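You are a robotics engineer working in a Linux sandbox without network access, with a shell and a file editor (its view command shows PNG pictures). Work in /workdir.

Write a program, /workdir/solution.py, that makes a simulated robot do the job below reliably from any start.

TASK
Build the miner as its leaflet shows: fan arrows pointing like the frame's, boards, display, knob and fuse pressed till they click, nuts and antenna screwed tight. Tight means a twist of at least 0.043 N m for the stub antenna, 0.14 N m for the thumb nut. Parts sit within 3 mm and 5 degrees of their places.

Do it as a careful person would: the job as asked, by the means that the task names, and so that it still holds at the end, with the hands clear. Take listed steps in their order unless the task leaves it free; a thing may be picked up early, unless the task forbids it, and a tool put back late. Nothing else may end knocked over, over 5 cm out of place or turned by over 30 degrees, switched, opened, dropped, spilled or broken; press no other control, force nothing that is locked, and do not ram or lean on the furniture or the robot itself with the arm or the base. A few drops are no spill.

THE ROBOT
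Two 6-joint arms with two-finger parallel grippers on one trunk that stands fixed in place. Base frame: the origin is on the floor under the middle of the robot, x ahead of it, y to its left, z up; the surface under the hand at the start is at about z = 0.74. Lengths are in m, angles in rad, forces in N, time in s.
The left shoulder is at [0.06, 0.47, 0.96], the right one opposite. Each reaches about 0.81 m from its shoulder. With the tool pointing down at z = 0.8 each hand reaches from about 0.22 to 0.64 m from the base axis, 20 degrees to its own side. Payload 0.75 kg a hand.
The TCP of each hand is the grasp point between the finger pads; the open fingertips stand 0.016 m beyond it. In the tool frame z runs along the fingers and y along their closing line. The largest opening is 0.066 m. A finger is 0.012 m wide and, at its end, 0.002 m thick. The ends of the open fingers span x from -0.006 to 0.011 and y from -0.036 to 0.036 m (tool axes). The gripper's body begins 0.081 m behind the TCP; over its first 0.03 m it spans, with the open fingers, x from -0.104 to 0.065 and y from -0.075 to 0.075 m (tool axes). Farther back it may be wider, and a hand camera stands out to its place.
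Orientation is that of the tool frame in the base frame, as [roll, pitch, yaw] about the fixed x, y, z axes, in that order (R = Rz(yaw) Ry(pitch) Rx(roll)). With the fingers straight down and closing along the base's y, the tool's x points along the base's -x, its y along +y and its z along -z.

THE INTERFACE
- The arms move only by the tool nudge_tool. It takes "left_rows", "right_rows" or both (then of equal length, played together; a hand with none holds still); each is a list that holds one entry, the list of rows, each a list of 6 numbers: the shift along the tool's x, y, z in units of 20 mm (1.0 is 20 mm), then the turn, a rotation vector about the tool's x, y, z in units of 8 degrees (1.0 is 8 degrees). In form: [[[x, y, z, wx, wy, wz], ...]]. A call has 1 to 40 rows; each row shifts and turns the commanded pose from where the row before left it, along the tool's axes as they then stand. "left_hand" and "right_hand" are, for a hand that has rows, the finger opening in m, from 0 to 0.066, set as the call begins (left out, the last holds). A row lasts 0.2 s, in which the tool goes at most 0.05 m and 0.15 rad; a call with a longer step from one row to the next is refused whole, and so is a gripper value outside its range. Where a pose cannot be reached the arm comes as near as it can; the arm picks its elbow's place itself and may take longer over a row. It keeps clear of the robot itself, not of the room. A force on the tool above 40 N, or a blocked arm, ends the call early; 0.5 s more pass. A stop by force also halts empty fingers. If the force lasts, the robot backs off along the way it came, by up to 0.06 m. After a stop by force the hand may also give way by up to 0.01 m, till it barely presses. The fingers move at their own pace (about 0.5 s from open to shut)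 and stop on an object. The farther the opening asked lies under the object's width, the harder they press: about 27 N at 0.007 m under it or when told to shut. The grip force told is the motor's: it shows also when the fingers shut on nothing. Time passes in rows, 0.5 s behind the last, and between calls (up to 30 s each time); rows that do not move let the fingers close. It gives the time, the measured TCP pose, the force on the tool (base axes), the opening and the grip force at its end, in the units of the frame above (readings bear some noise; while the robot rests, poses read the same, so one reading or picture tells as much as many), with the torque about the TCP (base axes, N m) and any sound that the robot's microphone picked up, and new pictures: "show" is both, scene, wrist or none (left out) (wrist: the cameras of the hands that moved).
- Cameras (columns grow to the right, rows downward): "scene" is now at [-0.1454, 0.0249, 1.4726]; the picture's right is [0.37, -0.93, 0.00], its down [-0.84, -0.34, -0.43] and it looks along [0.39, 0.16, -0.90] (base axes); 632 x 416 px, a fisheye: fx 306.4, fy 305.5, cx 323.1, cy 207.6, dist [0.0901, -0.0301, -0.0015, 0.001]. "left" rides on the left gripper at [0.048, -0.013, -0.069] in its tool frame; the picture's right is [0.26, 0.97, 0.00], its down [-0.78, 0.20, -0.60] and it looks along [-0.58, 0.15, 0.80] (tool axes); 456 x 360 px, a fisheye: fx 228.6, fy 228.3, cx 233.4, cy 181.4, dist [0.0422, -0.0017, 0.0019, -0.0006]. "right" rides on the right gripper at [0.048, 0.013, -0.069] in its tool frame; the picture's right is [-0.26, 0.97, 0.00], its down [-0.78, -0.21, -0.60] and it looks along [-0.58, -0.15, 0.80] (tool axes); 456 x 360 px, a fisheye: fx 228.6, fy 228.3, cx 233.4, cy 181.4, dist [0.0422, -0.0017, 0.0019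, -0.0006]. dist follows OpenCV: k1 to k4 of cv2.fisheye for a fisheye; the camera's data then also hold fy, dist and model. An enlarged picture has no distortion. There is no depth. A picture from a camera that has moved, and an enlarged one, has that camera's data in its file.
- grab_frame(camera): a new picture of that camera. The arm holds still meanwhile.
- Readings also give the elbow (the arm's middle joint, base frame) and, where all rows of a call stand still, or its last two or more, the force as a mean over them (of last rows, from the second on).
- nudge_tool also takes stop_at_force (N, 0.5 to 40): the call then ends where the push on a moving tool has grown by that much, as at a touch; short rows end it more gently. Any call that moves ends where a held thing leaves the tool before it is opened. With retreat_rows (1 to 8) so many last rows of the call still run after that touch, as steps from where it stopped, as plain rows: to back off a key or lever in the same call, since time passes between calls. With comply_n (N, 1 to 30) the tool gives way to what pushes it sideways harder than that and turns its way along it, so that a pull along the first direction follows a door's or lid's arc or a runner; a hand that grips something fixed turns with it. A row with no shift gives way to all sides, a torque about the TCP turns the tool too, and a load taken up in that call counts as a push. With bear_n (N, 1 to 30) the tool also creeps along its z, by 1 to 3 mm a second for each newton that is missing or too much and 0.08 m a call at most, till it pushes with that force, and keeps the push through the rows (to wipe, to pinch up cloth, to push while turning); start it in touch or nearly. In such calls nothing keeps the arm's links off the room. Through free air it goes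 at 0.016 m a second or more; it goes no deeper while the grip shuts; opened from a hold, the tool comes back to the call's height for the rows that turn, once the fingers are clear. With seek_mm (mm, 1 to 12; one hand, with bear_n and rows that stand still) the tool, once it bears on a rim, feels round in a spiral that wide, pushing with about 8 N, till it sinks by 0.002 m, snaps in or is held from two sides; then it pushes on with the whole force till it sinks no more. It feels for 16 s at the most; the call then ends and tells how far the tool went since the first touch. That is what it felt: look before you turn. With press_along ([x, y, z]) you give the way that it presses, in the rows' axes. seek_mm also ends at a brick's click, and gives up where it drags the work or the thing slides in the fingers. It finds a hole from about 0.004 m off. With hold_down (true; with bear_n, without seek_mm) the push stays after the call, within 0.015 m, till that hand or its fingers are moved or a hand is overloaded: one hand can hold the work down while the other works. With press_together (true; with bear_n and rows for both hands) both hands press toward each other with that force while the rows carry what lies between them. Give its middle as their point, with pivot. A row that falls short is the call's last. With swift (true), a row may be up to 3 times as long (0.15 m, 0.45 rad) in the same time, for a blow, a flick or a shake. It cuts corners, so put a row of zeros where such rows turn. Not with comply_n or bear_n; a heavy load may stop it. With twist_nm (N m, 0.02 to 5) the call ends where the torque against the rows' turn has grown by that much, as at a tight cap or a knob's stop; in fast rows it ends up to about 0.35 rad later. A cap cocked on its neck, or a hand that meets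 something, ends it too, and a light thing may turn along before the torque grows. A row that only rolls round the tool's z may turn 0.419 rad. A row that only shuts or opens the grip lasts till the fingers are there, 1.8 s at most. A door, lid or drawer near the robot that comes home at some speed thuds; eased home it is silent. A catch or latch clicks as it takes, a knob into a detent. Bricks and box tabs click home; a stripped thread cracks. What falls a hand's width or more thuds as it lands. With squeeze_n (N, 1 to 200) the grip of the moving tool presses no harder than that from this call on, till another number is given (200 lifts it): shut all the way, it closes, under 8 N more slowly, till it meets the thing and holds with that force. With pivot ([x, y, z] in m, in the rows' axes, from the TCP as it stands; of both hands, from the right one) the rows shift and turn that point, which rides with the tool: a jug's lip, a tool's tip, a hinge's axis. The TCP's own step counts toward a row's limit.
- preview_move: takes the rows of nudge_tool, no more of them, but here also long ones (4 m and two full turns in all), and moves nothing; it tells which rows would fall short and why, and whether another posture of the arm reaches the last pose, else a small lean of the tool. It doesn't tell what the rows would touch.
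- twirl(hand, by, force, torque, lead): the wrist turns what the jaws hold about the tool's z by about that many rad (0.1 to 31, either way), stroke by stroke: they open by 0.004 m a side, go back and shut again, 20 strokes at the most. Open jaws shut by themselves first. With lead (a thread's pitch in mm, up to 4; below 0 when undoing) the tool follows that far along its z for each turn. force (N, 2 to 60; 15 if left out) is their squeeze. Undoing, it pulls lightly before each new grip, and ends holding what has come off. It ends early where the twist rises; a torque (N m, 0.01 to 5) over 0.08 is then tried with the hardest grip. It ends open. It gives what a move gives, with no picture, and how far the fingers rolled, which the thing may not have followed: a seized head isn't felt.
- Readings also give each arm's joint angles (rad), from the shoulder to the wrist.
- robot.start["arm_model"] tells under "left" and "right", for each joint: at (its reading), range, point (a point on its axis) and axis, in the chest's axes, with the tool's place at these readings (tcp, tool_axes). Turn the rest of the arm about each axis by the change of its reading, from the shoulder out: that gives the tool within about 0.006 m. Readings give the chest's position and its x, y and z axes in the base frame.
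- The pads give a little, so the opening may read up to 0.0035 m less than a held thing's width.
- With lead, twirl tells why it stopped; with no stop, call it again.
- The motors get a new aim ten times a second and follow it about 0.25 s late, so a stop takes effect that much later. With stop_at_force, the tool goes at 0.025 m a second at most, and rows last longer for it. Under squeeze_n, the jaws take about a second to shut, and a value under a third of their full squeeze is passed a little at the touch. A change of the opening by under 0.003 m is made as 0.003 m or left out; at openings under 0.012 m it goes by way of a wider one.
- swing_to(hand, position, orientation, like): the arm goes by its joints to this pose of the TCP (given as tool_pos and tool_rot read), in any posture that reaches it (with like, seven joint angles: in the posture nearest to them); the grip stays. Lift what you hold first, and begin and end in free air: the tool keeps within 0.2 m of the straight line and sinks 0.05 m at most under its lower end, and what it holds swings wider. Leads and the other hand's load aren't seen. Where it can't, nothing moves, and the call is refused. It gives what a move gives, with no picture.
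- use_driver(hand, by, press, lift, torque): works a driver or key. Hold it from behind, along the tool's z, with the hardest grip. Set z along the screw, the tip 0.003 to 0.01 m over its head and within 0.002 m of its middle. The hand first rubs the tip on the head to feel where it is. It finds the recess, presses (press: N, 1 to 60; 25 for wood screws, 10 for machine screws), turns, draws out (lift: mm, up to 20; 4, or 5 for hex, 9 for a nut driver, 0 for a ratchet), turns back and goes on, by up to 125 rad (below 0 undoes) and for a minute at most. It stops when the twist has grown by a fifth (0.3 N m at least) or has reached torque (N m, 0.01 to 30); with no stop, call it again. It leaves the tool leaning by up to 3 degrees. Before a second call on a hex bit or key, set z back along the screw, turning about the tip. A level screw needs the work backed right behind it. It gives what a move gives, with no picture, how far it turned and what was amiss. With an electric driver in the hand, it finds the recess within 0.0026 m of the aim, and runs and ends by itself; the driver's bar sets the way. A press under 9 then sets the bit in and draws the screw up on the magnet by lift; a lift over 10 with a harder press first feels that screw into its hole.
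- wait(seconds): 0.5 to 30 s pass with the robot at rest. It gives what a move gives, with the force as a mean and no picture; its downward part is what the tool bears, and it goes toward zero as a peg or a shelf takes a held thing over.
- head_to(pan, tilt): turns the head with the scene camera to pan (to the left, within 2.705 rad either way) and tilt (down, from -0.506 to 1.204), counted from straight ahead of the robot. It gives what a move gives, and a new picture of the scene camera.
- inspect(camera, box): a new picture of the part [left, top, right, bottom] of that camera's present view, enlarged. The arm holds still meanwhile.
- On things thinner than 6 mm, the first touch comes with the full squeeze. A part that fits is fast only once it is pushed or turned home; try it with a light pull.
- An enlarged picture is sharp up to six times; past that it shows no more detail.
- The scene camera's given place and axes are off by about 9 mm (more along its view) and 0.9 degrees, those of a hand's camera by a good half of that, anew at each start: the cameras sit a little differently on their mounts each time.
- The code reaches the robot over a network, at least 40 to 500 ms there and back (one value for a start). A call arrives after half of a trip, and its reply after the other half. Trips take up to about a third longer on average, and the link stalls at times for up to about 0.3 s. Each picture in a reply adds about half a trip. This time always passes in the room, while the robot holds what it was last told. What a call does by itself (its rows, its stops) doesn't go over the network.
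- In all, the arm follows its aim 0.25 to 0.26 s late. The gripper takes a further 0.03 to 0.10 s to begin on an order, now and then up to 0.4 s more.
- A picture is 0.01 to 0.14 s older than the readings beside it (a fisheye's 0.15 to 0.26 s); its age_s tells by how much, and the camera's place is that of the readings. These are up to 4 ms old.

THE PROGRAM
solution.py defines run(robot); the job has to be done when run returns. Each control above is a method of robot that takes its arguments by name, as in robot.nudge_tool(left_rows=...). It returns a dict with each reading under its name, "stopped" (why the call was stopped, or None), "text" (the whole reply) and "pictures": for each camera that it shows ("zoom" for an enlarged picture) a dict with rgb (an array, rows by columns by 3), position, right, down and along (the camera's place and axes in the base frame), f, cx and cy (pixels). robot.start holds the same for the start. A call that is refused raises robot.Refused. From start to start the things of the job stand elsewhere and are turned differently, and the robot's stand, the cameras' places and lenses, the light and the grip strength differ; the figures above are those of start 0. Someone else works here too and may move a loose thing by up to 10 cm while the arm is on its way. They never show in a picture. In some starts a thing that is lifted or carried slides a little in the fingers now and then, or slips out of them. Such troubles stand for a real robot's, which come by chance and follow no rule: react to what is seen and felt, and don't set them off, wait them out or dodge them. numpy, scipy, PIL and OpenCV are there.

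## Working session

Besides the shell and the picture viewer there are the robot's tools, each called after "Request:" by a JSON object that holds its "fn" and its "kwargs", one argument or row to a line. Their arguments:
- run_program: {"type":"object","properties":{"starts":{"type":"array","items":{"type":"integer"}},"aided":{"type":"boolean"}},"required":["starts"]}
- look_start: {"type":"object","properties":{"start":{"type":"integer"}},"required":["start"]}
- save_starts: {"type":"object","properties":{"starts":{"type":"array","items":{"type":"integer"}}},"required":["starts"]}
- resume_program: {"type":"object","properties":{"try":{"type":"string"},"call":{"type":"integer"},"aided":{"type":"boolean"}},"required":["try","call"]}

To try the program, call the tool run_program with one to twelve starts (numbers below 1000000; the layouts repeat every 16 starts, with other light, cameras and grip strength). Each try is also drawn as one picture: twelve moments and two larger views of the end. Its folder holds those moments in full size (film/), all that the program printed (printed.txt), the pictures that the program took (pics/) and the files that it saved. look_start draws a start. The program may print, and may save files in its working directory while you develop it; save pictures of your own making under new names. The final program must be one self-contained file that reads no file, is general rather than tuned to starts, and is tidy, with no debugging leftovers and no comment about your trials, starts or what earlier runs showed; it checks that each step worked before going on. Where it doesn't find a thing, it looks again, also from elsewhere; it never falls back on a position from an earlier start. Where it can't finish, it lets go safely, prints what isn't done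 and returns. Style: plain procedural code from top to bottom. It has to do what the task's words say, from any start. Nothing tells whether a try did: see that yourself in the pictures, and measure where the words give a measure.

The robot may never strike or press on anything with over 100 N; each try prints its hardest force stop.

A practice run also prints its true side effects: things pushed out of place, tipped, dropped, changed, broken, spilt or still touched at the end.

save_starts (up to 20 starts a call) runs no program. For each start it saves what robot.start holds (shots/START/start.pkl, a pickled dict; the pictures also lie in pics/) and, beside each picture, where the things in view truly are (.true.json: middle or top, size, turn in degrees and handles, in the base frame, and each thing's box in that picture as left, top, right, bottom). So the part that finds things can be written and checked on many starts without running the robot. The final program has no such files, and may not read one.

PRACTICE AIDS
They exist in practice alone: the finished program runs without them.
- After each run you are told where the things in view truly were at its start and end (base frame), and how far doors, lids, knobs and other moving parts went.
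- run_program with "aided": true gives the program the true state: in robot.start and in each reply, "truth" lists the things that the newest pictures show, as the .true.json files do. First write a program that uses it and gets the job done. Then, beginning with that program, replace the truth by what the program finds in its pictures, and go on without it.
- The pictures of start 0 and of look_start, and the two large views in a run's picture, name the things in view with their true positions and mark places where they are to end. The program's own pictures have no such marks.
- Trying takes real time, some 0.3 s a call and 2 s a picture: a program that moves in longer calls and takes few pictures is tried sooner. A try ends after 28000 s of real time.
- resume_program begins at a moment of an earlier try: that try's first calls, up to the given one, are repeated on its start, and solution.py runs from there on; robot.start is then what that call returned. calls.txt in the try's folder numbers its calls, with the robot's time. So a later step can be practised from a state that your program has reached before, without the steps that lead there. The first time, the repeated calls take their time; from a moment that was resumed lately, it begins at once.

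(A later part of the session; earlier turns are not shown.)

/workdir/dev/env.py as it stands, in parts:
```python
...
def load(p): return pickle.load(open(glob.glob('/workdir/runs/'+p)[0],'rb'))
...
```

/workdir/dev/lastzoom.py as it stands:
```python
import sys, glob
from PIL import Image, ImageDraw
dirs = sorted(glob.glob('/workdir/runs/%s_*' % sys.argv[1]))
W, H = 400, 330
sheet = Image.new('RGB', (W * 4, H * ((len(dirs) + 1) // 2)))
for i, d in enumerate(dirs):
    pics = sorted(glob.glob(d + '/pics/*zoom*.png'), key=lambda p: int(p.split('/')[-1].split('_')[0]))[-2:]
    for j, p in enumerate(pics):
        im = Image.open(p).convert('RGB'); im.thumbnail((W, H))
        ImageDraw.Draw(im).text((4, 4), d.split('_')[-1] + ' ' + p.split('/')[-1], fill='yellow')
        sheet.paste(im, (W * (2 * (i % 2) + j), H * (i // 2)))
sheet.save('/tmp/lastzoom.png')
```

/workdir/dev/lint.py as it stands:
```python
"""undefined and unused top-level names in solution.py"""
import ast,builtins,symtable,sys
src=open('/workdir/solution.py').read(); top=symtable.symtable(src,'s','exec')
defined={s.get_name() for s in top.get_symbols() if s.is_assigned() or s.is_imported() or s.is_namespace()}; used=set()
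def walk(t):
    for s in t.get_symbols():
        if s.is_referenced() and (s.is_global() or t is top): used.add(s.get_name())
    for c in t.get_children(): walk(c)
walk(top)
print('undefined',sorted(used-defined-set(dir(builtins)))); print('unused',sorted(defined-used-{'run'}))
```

```bash
cd /workdir; python3 - <<'E'
import json,glob
for f in sorted(glob.glob('runs/111_start185/pics/*.json'),key=lambda p:int(p.split('/')[-1].split('_')[0]))[-3:]: print(f, str(json.load(open(f)))[:300])
E
grep -n "tries\|\.failed" src/*.py | cut -c1-190; sed -n '/^def best_plan/,/^def /p;/^def direct_plan/,/^def /p;/^def held_options/,/^def /p' src/72_choose.py | grep -v "#D"; sed -n '/^def lose(/,/^def /p;/^def forget(/,/^def /p;/^def check_known(/,/^def /p' src/6*.py | grep -v "#D"
```

```text
runs/111_start185/pics/1449_zoom.json {'position': [0.3675, 0.3077, 0.9433], 'right': [-0.0017, -0.9507, -0.3102], 'down': [-0.8396, -0.1672, 0.5169], 'along': [-0.5433, 0.2612, -0.7979], 'f': 592.0, 'cx': 240.6, 'cy': 462.0, 'age_s': 0.198}
runs/111_start185/pics/1451_zoom.json {'position': [0.4435, -0.351, 0.9534], 'right': [-0.9895, 0.1449, 0.0016], 'down': [0.1172, 0.7941, 0.5965], 'along': [0.0852, 0.5903, -0.8026], 'f': 597.5, 'cx': 240.7, 'cy': 454.2, 'age_s': 0.217}
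runs/111_start185/pics/1453_zoom.json {'position': [0.517, 0.3465, 0.9548], 'right': [0.07, -0.9736, -0.217], 'down': [-0.9456, -0.1341, 0.2963], 'along': [-0.3176, 0.1845, -0.9301], 'f': 594.5, 'cx': 244.1, 'cy': 464.6, 'age_s': 0.196}
src/66_find.py:141:    place, tries = on_level(shot, uv, TABLE + look.anchor[2] * MM)[0], []
src/66_find.py:145:            tries.append((*slid(shot, look, T, look.reach, known), rest))
src/66_find.py:147:    tries = [(snap(look.model, T, small, T, looseness(look), 6, known, count=300).score, T, rest)
src/66_find.py:148:             for _, T, rest in sorted(tries, key=lambda t: -t[0])[:8]]
src/66_find.py:149:    found, rest = max(((judged(shot, look, T, known), rest) for _, T, rest in sorted(tries, key=lambda t: -t[0])[:3]),
src/70_start.py:7:    job.arms = [Record(name=name, side=side, held=None, grasp=0, tries=0, failed=Counter(), bias=np.zeros(6))
src/70_start.py:25:        tries = [fit(m, moved(T, np.r_[shift * T[:3, 2], 0, 0, 0]), spread(7, 1.2), shot, 16) for shift in (0, -6 * MM, 6 * MM)]
src/70_start.py:26:        found = max(tries, key=lambda f: f.score)
src/70_start.py:27:        log(arm.name, 'fingers', mmdeg(gap(pose(), inv(T) @ found.T)), [round(f.score, 2) for f in tries]); show('fing', shot, [(m, found.T)])  #D
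src/72_choose.py:95:    return np.array([arm.failed[k.name, g] for g in range(len(k.grasps))])
src/72_choose.py:174:        picks += 3 * arm.tries ** 2 * (arm.held is thing)
src/75_handle.py:73:    arm.width, arm.grasp, arm.tries = k.widths[g], g, 0
src/75_handle.py:129:    arm.failed[thing.name, plan.grasp] += 1
src/75_handle.py:139:    arm.failed[thing.name, plan.grasp] -= 1
src/75_handle.py:348:    arm.failed[k.name, arm.grasp] += 3
src/75_handle.py:560:    plan.arm.tries += 1
def direct_plan(job, thing):
    """The easiest way to take a thing to a seat in one go. Each try that has failed in the present hold counts against that."""
    plans = []
    for arm in job.arms:
        picks, seats = pick_costs(job, arm, thing), seat_options(job, arm, thing)
        picks += 3 * arm.tries ** 2 * (arm.held is thing)
        g = (picks.min(0) + 1.5 * seats.min((0, 1))).argmin()
        place, turned = np.unravel_index(seats[..., g].argmin(), seats.shape[:2])
        plans.append(Record(thing=thing, arm=arm, grasp=g, cost=picks[:, g].min() + 1.5 * seats[..., g].min(),
                            start=starts(thing)[picks[:, g].argmin()], action=screw_on if on_its_thread(thing) else fit_part,
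                            place=seats_for(job, thing)[place], turned=thing.kind.turns[turned]))
    return cheapest(plans)


def table_map(scene):
def best_plan(job, things):
    """The easiest next move toward fitting one of these things: straight to a seat, to a handier spot, or to the other hand."""
    plan = cheapest(direct_plan(job, thing) for thing in things)
    for thing in [t for t in things if t.kind.rests and plan.cost > FERRY_COST]:
        seats = [seat_options(job, arm, thing).min((0, 1)) + FERRY_COST / 1.5 for arm in job.arms]
        plan = cheapest([plan, ferry_plan(job, thing, staging_spots(job, thing.kind), onward_costs(job, thing, seats))])
    if np.isinf(plan.cost):
        plan = cheapest(handover_plan(job, thing, arm) for thing in things for arm in job.arms
                        if (thing.tumbled or not thing.kind.rests) and len(thing.kind.turns) <= 2)
    return plan


def seats_on_frame(k):
def forget(job, thing):
    """Strikes a thing off the list. One that has tumbled will need a search for a part that may lie anyhow."""
    if any(t is thing for t in job.things):
        job.things, job.last_seen[thing.name] = [t for t in job.things if t is not thing], apply(thing.T, thing.model.middle)
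        job.lost += [thing.name] * thing.tumbled


def lose(job, thing):
def lose(job, thing):
    thing.tumbled = bool(thing.kind.blocks)
    forget(job, thing)


def in_view(job, shot, skip=()):
def check_known(job, shot):
    """Follows the loose things that have shifted a little, and forgets those that have gone."""
    for thing in [t for t in job.things if t.state == "loose" and t.name in LOOKS and not t.rack and not t.tumbled]:
        look, known = LOOKS[thing.name], in_view(job, shot, [thing])
        found = judged(shot, look, slid(shot, look, thing.T, 12, known)[1], known)
        shift = norm(pixels(shot, apply(found.T, look.model.outline)) - pixels(shot, apply(thing.T, look.model.outline))).mean()
        if found.mark > look.enough and shift * shot.grain > 5 and look.sweep > 1:
            thing.T = new_thing(thing.name, found.T).T
        elif found.mark > look.enough and shift * shot.grain > 5:
            thing.T = pose((*found.T[:2, 3], thing.T[2, 3]), thing.T[:3, :3])
        elif found.mark < 0.6 * look.enough and likeness(shot, look.model, thing.T, known)[1] > 0.6:
            forget(job, thing)


def move_group(group, T):
```

```bash
cd /workdir; cat runs/{094,096,097,103,109}_*/log.txt | grep TROUBLE | sed -E 's/^\[ *[0-9]+\] //' | sort | uniq -c | sort -rn; ls -d runs/{094,096,097,103,109}_* | wc -l; grep -n "^def " src/50_kin.py src/65_plan.py; sed -n '/^def travel/,/^def passes/p;/^def make_way/,/^def park/p' src/65_plan.py | grep -v "#D"; sed -n '/^def in_view/,/^def /p;/^def map_the_rest/,/^def /p;/^def check_group/,/^def /p' src/68_stock.py | grep -v "#D"; cat dev/t_inj3.py
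```

```text
     21 TROUBLE the fuse is stuck in its holder
      7 TROUBLE a hash board is not to be found
      6 TROUBLE the fingers missed the bus bar
      2 TROUBLE the thumb nut has slipped from the right hand
      2 TROUBLE the hash board is not where it was
      2 TROUBLE the hash board has slipped from the left hand
      2 TROUBLE the fingers missed the hash board
      2 TROUBLE the control board is not where it was
      2 TROUBLE the bus bar is not where it was
      2 TROUBLE something is in the way of the right hand
      1 TROUBLE the thumb nut has slipped from the left hand
      1 TROUBLE the fuse lies otherwise than it seemed to
      1 TROUBLE the fuse has slipped from the right hand
      1 TROUBLE the frame is not where it was
      1 TROUBLE the frame has slipped from the right hand
      1 TROUBLE the fan is not where it was
      1 TROUBLE the fan has slipped from the left hand
      1 TROUBLE the deck is not where it was
      1 TROUBLE the bus bar has slipped from the right hand
      1 TROUBLE the antenna is not where it was
      1 TROUBLE something is in the way of the left hand
      1 TROUBLE a straight move leaves the arm's reach
      1 TROUBLE a fan is not to be found
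30
src/50_kin.py:18:def shoulder(side):
src/50_kin.py:22:def linkage(side, q):
src/50_kin.py:33:def tool_at(side, q):
src/50_kin.py:37:def joints_for(side, T):
src/50_kin.py:51:def true_tool(arm, q):
src/50_kin.py:56:def posture(arm, T):
src/50_kin.py:61:def leeway(arm, q):
src/50_kin.py:67:def sag(side, q):
src/50_kin.py:76:def pointing_down(yaw, lean=0.0):
src/65_plan.py:12:def hand_dots(side, opening):
src/65_plan.py:19:def distances(points, obstacles):
src/65_plan.py:33:def arm_bodies(arm, q):
src/65_plan.py:41:def known_things(job, skip=()):
src/65_plan.py:45:def obstacles(job, skip=()):
src/65_plan.py:49:def hand_room(arm, T, opening, things):
src/65_plan.py:56:def room_between(arm, q, opening, bodies):
src/65_plan.py:64:def rooms(job, arm, q, opening=None, busy=()):
src/65_plan.py:78:def arm_room(job, arm, q, opening=None, busy=()):
src/65_plan.py:82:def route(arm, goal, rise, lift, pace):
src/65_plan.py:98:def passes(job, arm, goal, pace=1.4, narrowly=True, **options):
src/65_plan.py:122:def travel(job, arm, goal, **options):
src/65_plan.py:130:def make_way(job, arm, postures):
src/65_plan.py:143:def viewpoints(arm, target, ranges):
src/65_plan.py:155:def watch(job, arm, points, busy, slope=30, ranges=(0.17, 0.22, 0.28, 0.36)):
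src/65_plan.py:174:def park(job):
def travel(job, arm, goal, **options):
    """Goes to a posture, after parking the other arm if the way is not wide open."""
    if not passes(job, arm, goal, narrowly=False, **options):
        passes(job, other(job, arm), PARKED)
        if not passes(job, arm, goal, **options):
            raise Trouble("there is no free way for the %s arm" % arm.name)


def make_way(job, arm, postures):
def make_way(job, arm, postures):
    """Parks the other arm if it stands near any of these postures."""
    """Parks the other arm if it stands near any of these postures."""
    second = other(job, arm)
    second = other(job, arm)
    room = room_between(arm, np.array(postures), 66, arm_bodies(second, second.q)).min()
    room = room_between(arm, np.array(postures), 66, arm_bodies(second, second.q)).min()
    if room < 20 * MM and not passes(job, second, PARKED):
    if room < 20 * MM and not passes(job, second, PARKED):
        raise Trouble("the %s arm cannot make way" % second.name)
        raise Trouble("the %s arm cannot make way" % second.name)




PARKED = np.array([-0.4, -0.41, 1.86, 0.0, 1.7, -0.4])
PARKED = np.array([-0.4, -0.41, 1.86, 0.0, 1.7, -0.4])




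# ---------------------------------------------------------------- places to look from
# ---------------------------------------------------------------- places to look from


def viewpoints(arm, target, ranges):
def viewpoints(arm, target, ranges):
    """Free postures in which the hand's camera sees `target` past the fingers, and the camera's places."""
    """Free postures in which the hand's camera sees `target` past the fingers, and the camera's places."""
    yaw, lean, aside, away = (a.ravel() for a in np.meshgrid(
    yaw, lean, aside, away = (a.ravel() for a in np.meshgrid(
        np.arange(0, 360, 20) * DEG, np.arange(-45, 31, 15) * DEG, np.array([-20, 0, 20]) * DEG, ranges))
        np.arange(0, 360, 20) * DEG, np.arange(-45, 31, 15) * DEG, np.array([-20, 0, 20]) * DEG, ranges))
    R = pointing_down(yaw, lean) @ rx(aside)
    R = pointing_down(yaw, lean) @ rx(aside)
    camera = moved(arm.eye.mount, arm.eye.error)[:3, 3]
    camera = moved(arm.eye.mount, arm.eye.error)[:3, 3]
    T = pose(target - (R @ (camera + away[:, None] * unit(np.array([-0.3, 0.08 * arm.side, 0.95])))[..., None])[..., 0], R)
    T = pose(target - (R @ (camera + away[:, None] * unit(np.array([-0.3, 0.08 * arm.side, 0.95])))[..., None])[..., 0], R)
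    q = posture(arm, T)
    q = posture(arm, T)
    good = (leeway(arm, q) > 0.03) & (T[:, 0, 3] > 0.22) & (T[:, 2, 3] > TABLE + 0.04)
    good = (leeway(arm, q) > 0.03) & (T[:, 0, 3] > 0.22) & (T[:, 2, 3] > TABLE + 0.04)
    return q[good], carried(T[good], camera[None])[:, 0]
    return q[good], carried(T[good], camera[None])[:, 0]




def watch(job, arm, points, busy, slope=30, ranges=(0.17, 0.22, 0.28, 0.36)):
def watch(job, arm, points, busy, slope=30, ranges=(0.17, 0.22, 0.28, 0.36)):
    """Brings a hand's camera to where it looks down on some points, while the other arm works in the postures `busy`."""
    """Brings a hand's camera to where it looks down on some points, while the other arm works in the postures `busy`."""
    target, second = points.mean(0), other(job, arm)
    target, second = points.mean(0), other(job, arm)
    postures, places = viewpoints(arm, target, ranges)
    postures, places = viewpoints(arm, target, ranges)
    d, behind = unit(places - target), unit((eye_pose(job.head)[:3, 3] - target) * (1, 1, 0))
    d, behind = unit(places - target), unit((eye_pose(job.head)[:3, 3] - target) * (1, 1, 0))
    cost = (((np.arcsin(d[:, 2]) - slope * DEG) / (15 * DEG)) ** 2 + 1.5 * (d @ behind) ** 2 + 10 * norm(places - target)
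    cost = (((np.arcsin(d[:, 2]) - slope * DEG) / (15 * DEG)) ** 2 + 1.5 * (d @ behind) ** 2 + 10 * norm(places - target)
            + 0.3 * norm(postures - arm.goal))
            + 0.3 * norm(postures - arm.goal))
    order = np.argsort(cost)[:250]
    order = np.argsort(cost)[:250]
    sight = unit(places[order, None] - points)[:, :, None] * np.geomspace(8 * MM, 0.16, 12)[:, None] + points[:, None]
    sight = unit(places[order, None] - points)[:, :, None] * np.geomspace(8 * MM, 0.16, 12)[:, None] + points[:, None]
    blocked = (distances(sight, obstacles(job) + arm_bodies(second, busy[0])) < 0).any(-1).mean(-1)
    blocked = (distances(sight, obstacles(job) + arm_bodies(second, busy[0])) < 0).any(-1).mean(-1)
    order = order[np.argsort(cost[order] + 4 * blocked)]
    order = order[np.argsort(cost[order] + 4 * blocked)]
    for k in range(0, len(order), 25):
    for k in range(0, len(order), 25):
        for i in order[k:k + 25][arm_room(job, arm, postures[order[k:k + 25]], busy=busy) > 22 * MM][:2]:
        for i in order[k:k + 25][arm_room(job, arm, postures[order[k:k + 25]], busy=busy) > 22 * MM][:2]:
            if passes(job, arm, postures[i], calm=True):
            if passes(job, arm, postures[i], calm=True):
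                return
                return
    passes(job, arm, PARKED)
    passes(job, arm, PARKED)




def park(job):
def park(job):
    for arm in sorted(job.arms, key=lambda a: -tool(a)[2, 3]):
        travel(job, arm, PARKED, **({} if arm.held else {"opening": 66}))

def in_view(job, shot, skip=()):
    return [(STAND, pose())] + shot.hands + known_things(job, skip)


def check_known(job, shot):
def check_group(job, shot, group):
    """Follows things that stand together, as the miner's or a rack's do, if they have been pushed elsewhere."""
    origin, known = group[0].T, in_view(job, shot, group)
    whole = model([s for t in group for s in placed(t.model, inv(origin) @ t.T)])
    look = looks_of("", whole, "", 0, 0, (0, 0, 0), 120, enough=0.42)
    found = judged(shot, look, slid(shot, look, origin, 12, known)[1], known)
    if found.mark < look.enough:
        found = max(found, best_pose(shot, look, pixels(shot, origin[:3, 3]), known), key=lambda f: f.mark)
    if found.mark > 0.3 and norm(apply(found.T, look.model.outline) - apply(origin, look.model.outline)).max() > 6 * MM:
        move_group(group, found.T)
        job.doubt = 10


def racks(job):
def map_the_rest(job, shot):
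    """Puts boxes round whatever else stands on the mat, and notes the places that the picture does not make clear."""
    places = np.moveaxis(np.mgrid[0.2:0.84:0.004, -0.66:0.66:0.004, TABLE:TABLE + 0.5][..., 0], 0, -1)
    uv = pixels(shot, places).astype(np.float32)
    mat, red, hidden = (cv2.remap(mask.astype(np.uint8), uv, None, cv2.INTER_NEAREST)
                        for mask in (shot.shades == 0, shot.shades == SHADES.index("red"), cover(shot, in_view(job, shot))))
    table = cv2.fillConvexPoly(np.zeros_like(mat), cv2.convexHull(cv2.findNonZero(cv2.erode(mat, np.ones((5, 5))))), 1)
    strange = cv2.morphologyEx(table & ~mat & ~hidden & 1, cv2.MORPH_OPEN, np.ones((3, 3)))
    job.scenery, job.strange = [], []
    for contour in cv2.findContours(strange, cv2.RETR_EXTERNAL, cv2.CHAIN_APPROX_SIMPLE)[0]:
        points = places[contour[:, 0, 1], contour[:, 0, 0], :2].astype(np.float32)
        if points[:, 0].max() > 0.78:
            leaflet = cv2.mean(red, cv2.drawContours(np.zeros_like(red), [contour], 0, 1, -1))[0] < 0.1
            job.scenery += walls(cv2.approxPolyDP(cv2.convexHull(points), 0.008, True)[:, 0], leaflet)
        else:
            (x, y), (length, width), angle = cv2.minAreaRect(points / np.float32(MM))
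            block = model([box(WHITE, -length / 2, length / 2, -width / 2, width / 2, 0, 12)])
            job.scenery.append((block, at(x, y, TABLE / MM, rz(angle * DEG))))
            job.strange.append((x * MM, y * MM, TABLE))
    blind = raised(pose(places[::5, ::5][(table & hidden)[::5, ::5] > 0]), 8)[:, :3, 3]
    job.blind = blind[(distances(blind, obstacles(job)) > 8 * MM) & (np.abs(blind[:, 0] - 0.5) < 0.25)]


def survey(job):

START = int(os.getcwd().split('start')[-1])
INJ = Record(rng=np.random.default_rng(START + 1000 * int(os.getcwd().split('/')[-1][:3])), arm=None, done=[], lifts=Counter())
NAMES = ['hash board']
WHICH = {'fan guard': int(INJ.rng.integers(1, 3)), 'hash board': int(INJ.rng.integers(1, 4))}
_play, _shut_on = play, shut_on
def shut_on(job, arm, k, g, T, way):
    _shut_on(job, arm, k, g, T, way); INJ.arm = None
    if not fitted(job, 'frame'): return
    INJ.lifts[k.name] += 1
    if k.name not in INJ.done and INJ.lifts[k.name] == WHICH.get(k.name):
        INJ.count, INJ.arm = int(INJ.rng.integers(6, 16)), arm
def play(job, arm, aims, rest=1, opening=None, **options):
    if arm is INJ.arm and arm.held and len(aims):
        if len(aims) > INJ.count + 1:
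            n, INJ.arm = INJ.count, None; INJ.done.append(arm.held.name)
            _play(job, arm, aims[:n + 1], rest=0)
            _play(job, arm, aims[n + 1:n + 2], rest=2, opening=arm.width + 6)
            log('INJECT', arm.held.name, (tool(arm) @ arm.grip)[:3, 3].round(3).tolist(), 'from', arm.held.T[:3, 3])
            reply = _play(job, arm, [], rest=4, opening=0); lose_aim(arm)
            return reply
        INJ.count = max(INJ.count - len(aims), 0)
    return _play(job, arm, aims, rest, opening, **options)

def fit_some(job, k):
    for _ in range(12):
        if len(fitted(job, k.name)) >= (len(k.seats) if k.name == 'fan guard' else WHICH[k.name]): return
        carry_out(job, next_plan(job, k.name)); stage(job, k.name.replace(' ', ''))
    raise Stuck('loops')

def run(robot):
    job = new_job(robot)
    persevere(job, get_ready)
    persevere(job, set_up_frame)
    for name in NAMES:
        for attempt in range(6):
            try:
                if attempt: get_clear(job); survey(job)
                fit_some(job, KINDS[name]); break
            except Trouble as trouble:
                log('TROUBLE', trouble); stage(job, 'trouble')
            except Stuck as reason:
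                log('STUCK', reason); break
        else:
            log('STUCK', name)
        withdraw(job); job.lost = []
    print(INJ.done, WHICH, [len(fitted(job, n)) for n in NAMES])
run = guarded(run)
```

```bash
cd /workdir; sed -n '/^def route/,/^def travel/p' src/65_plan.py | grep -v "#D"; grep -n "\.hands" src/*.py | cut -c1-220; python3 - <<'E'
g={}; exec(open('/workdir/solution.py').read(),g)
import numpy as np
P=g['PARKED']
print('parked', g['tool_at'](-1,P)[:3,3].round(3))
for d in (0.3,0.45,0.6):
    print(d, g['tool_at'](-1,P+np.array([d,0,0,0,0,d]))[:3,3].round(3))
E
grep -nE "#|\"\"\"" solution.py | grep -iE "\b(trial|earlier run|layout|debug|tried|start [0-9]|run [0-9])" | head
```

```text
def route(arm, goal, rise, lift, pace):
    """Postures from the arm's present one to `goal`, in an arc that raises the tool by `rise` and the shoulder by `lift`."""
    t = np.linspace(0, 1, 200)[:, None]
    across = np.clip((t - 0.15) / 0.7, 0, 1) if rise or lift else t
    path = arm.goal + (3 - 2 * across) * across ** 2 * (goal - arm.goal)
    arc = np.sin(np.minimum(4 * np.minimum(t, 1 - t), 1) * np.pi / 2)
    higher = path + wrap(posture(arm, shifted(true_tool(arm, path), rise * MM * arc * UP)) - path)
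    path = np.clip(higher, np.minimum(path, LOWEST_JOINTS + 0.06), np.maximum(path, HIGHEST_JOINTS - 0.06))
    path[:, 1:2] -= lift * arc
    T = tool_at(arm.side, path)
    steps = gap(T[:-1], T[1:])
    rows = np.r_[0, np.cumsum(np.maximum(norm(steps[:, :3]) / 0.025, norm(steps[:, 3:]) / 0.08) / pace + 1e-9)]
    marks = eased(int(rows[-1]) + 2) * rows[-1]
    return np.array([np.interp(marks, rows, joint) for joint in path.T]).T


def passes(job, arm, goal, pace=1.4, narrowly=True, **options):
    """Goes to a posture if there is a way there through free air. Tells whether there was."""
    if np.abs(goal - arm.goal).max() < 1e-3 and not options:
        return True
    opening = max(arm.opening, options.get("opening", 0))
    ends, tried = np.array([arm.goal, goal]), []
    at_ends = rooms(job, arm, ends, opening)[..., None] - 2 * MM
    for rise, lift in ((0, 0), (35, 0), (0, 0.12), (70, 0), (40, 0.15), (110, 0), (0, 0.3), (80, 0.2), (40, 0.4), (120, 0.35)):
        path = route(arm, goal, rise, lift, pace)
        steps = np.r_[path, (path[1:] + path[:-1]) / 2]
        away = norm(tool_at(arm.side, steps)[:, :3, 3] - tool_at(arm.side, ends)[:, None, :3, 3])
        room = rooms(job, arm, steps, opening)
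        wanted = np.minimum(20 * MM, (at_ends + np.maximum(away - 40 * MM, 0) / 4).min(1))
        if (room >= wanted).all():
            break
        tried.append(((room - np.minimum(wanted - 2 * MM, 8 * MM)).min(), path))
    else:
        spare, path = max(tried, key=lambda t: t[0])
        if spare < 0 or not narrowly:
            return False
    follow(job, arm, path, **options)
    return True


def travel(job, arm, goal, **options):
src/60_sight.py:39:    shot.eye, shot.q, shot.mount, shot.hands = eye, q, mount, hands(job)
src/60_sight.py:55:    shot.eye, shot.hands = job.head, hands(job)
src/62_locate.py:18:    found = fit(item.model, item.T, cov, shot, item.slack, others, shot.hands)
src/68_stock.py:62:    return [(STAND, pose())] + shot.hands + known_things(job, skip)
src/75_handle.py:15:            return turned if k.name == "fan" and fits_better(shot, k.model, T, turned, shot.hands) else T
parked [ 0.273 -0.56   1.095]
0.3 [ 0.29  -0.493  1.095]
0.45 [ 0.291 -0.458  1.095]
0.6 [ 0.287 -0.424  1.095]
27:    """A step did not work, and may be tried again after a fresh look."""
```

```bash
cd /workdir; python3 dev/lastzoom.py 111; ls runs/111_start185/pics | grep -v zoom | sort -n | tr '\n' ' ' | cut -c1-600
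```

```text
000_left.json 000_left.png 000_right.json 000_right.png 000_scene.json 000_scene.png 001_scene.json 001_scene.png 
```

View /tmp/lastzoom.png

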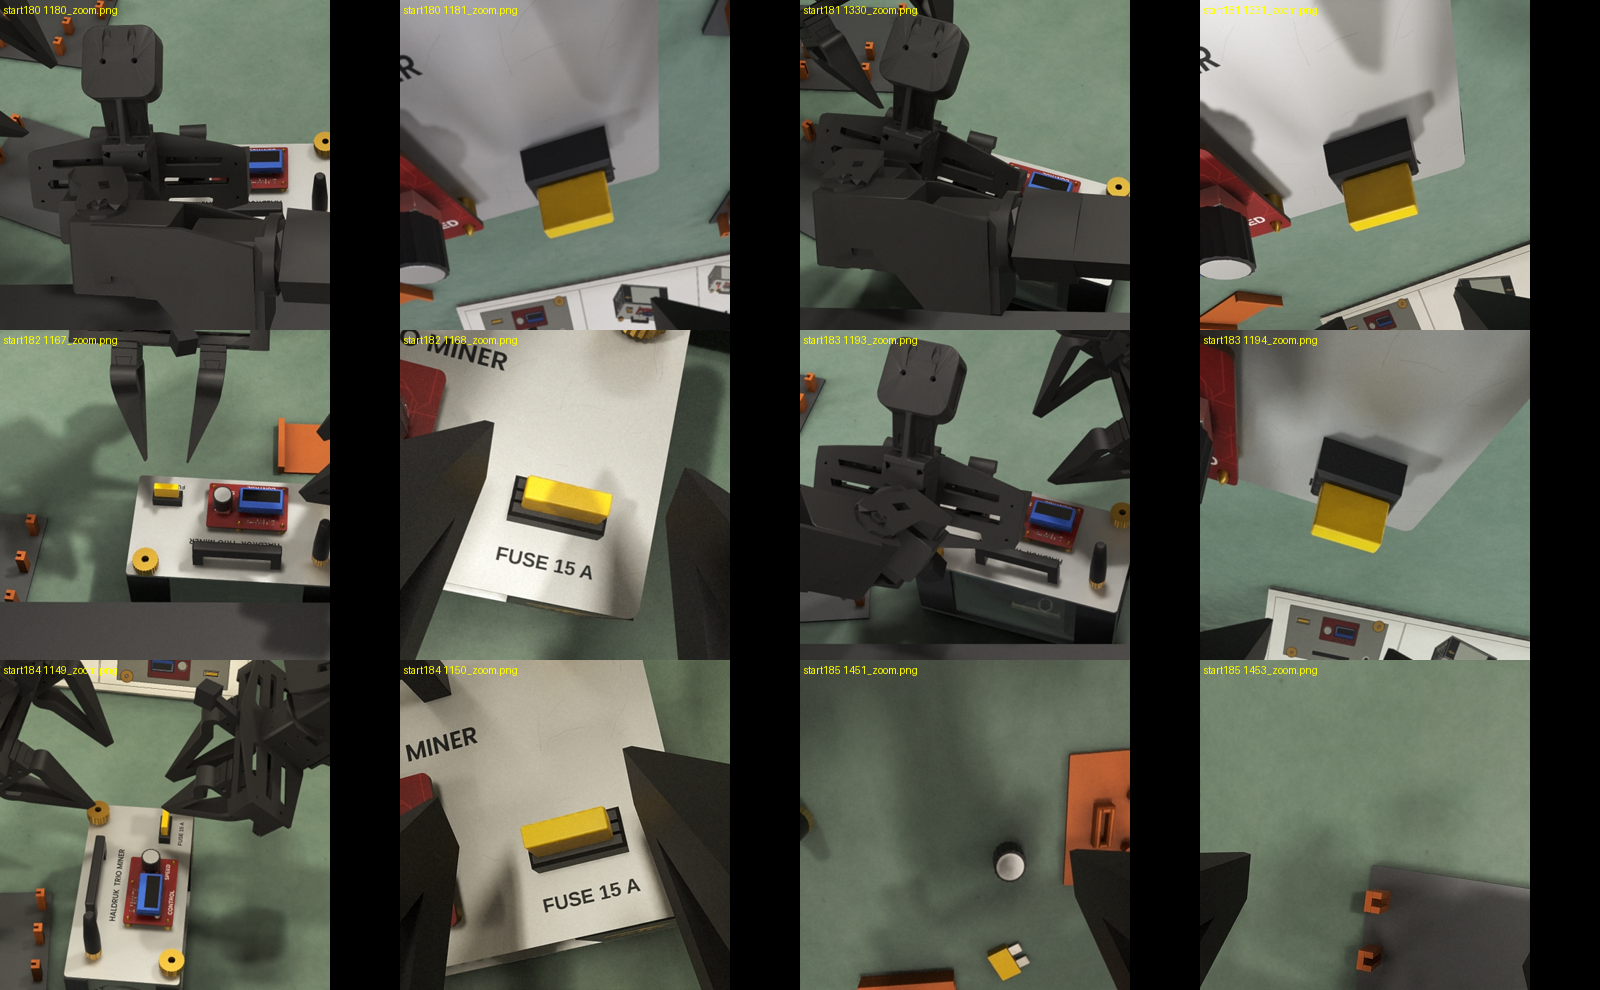

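```bash
cd /workdir; cmp solution.py runs/111_start184/solution.py && echo "same as tried"; diff solution.py runs/110_start176/solution.py; python3 dev/lint.py; grep -nE "^(import|from) " solution.py; grep -cE "open\(|pickle|truth|#D" solution.py
```

```text
same as tried
3175d3174
<             print("Mishap:", trouble)
undefined []
unused []
10:from collections import Counter
11:from functools import lru_cache
12:from itertools import permutations, product
13:from types import SimpleNamespace as Record
15:import cv2
16:import numpy as np
17:from scipy.linalg import block_diag
18:from scipy.spatial.transform import Rotation
0
```

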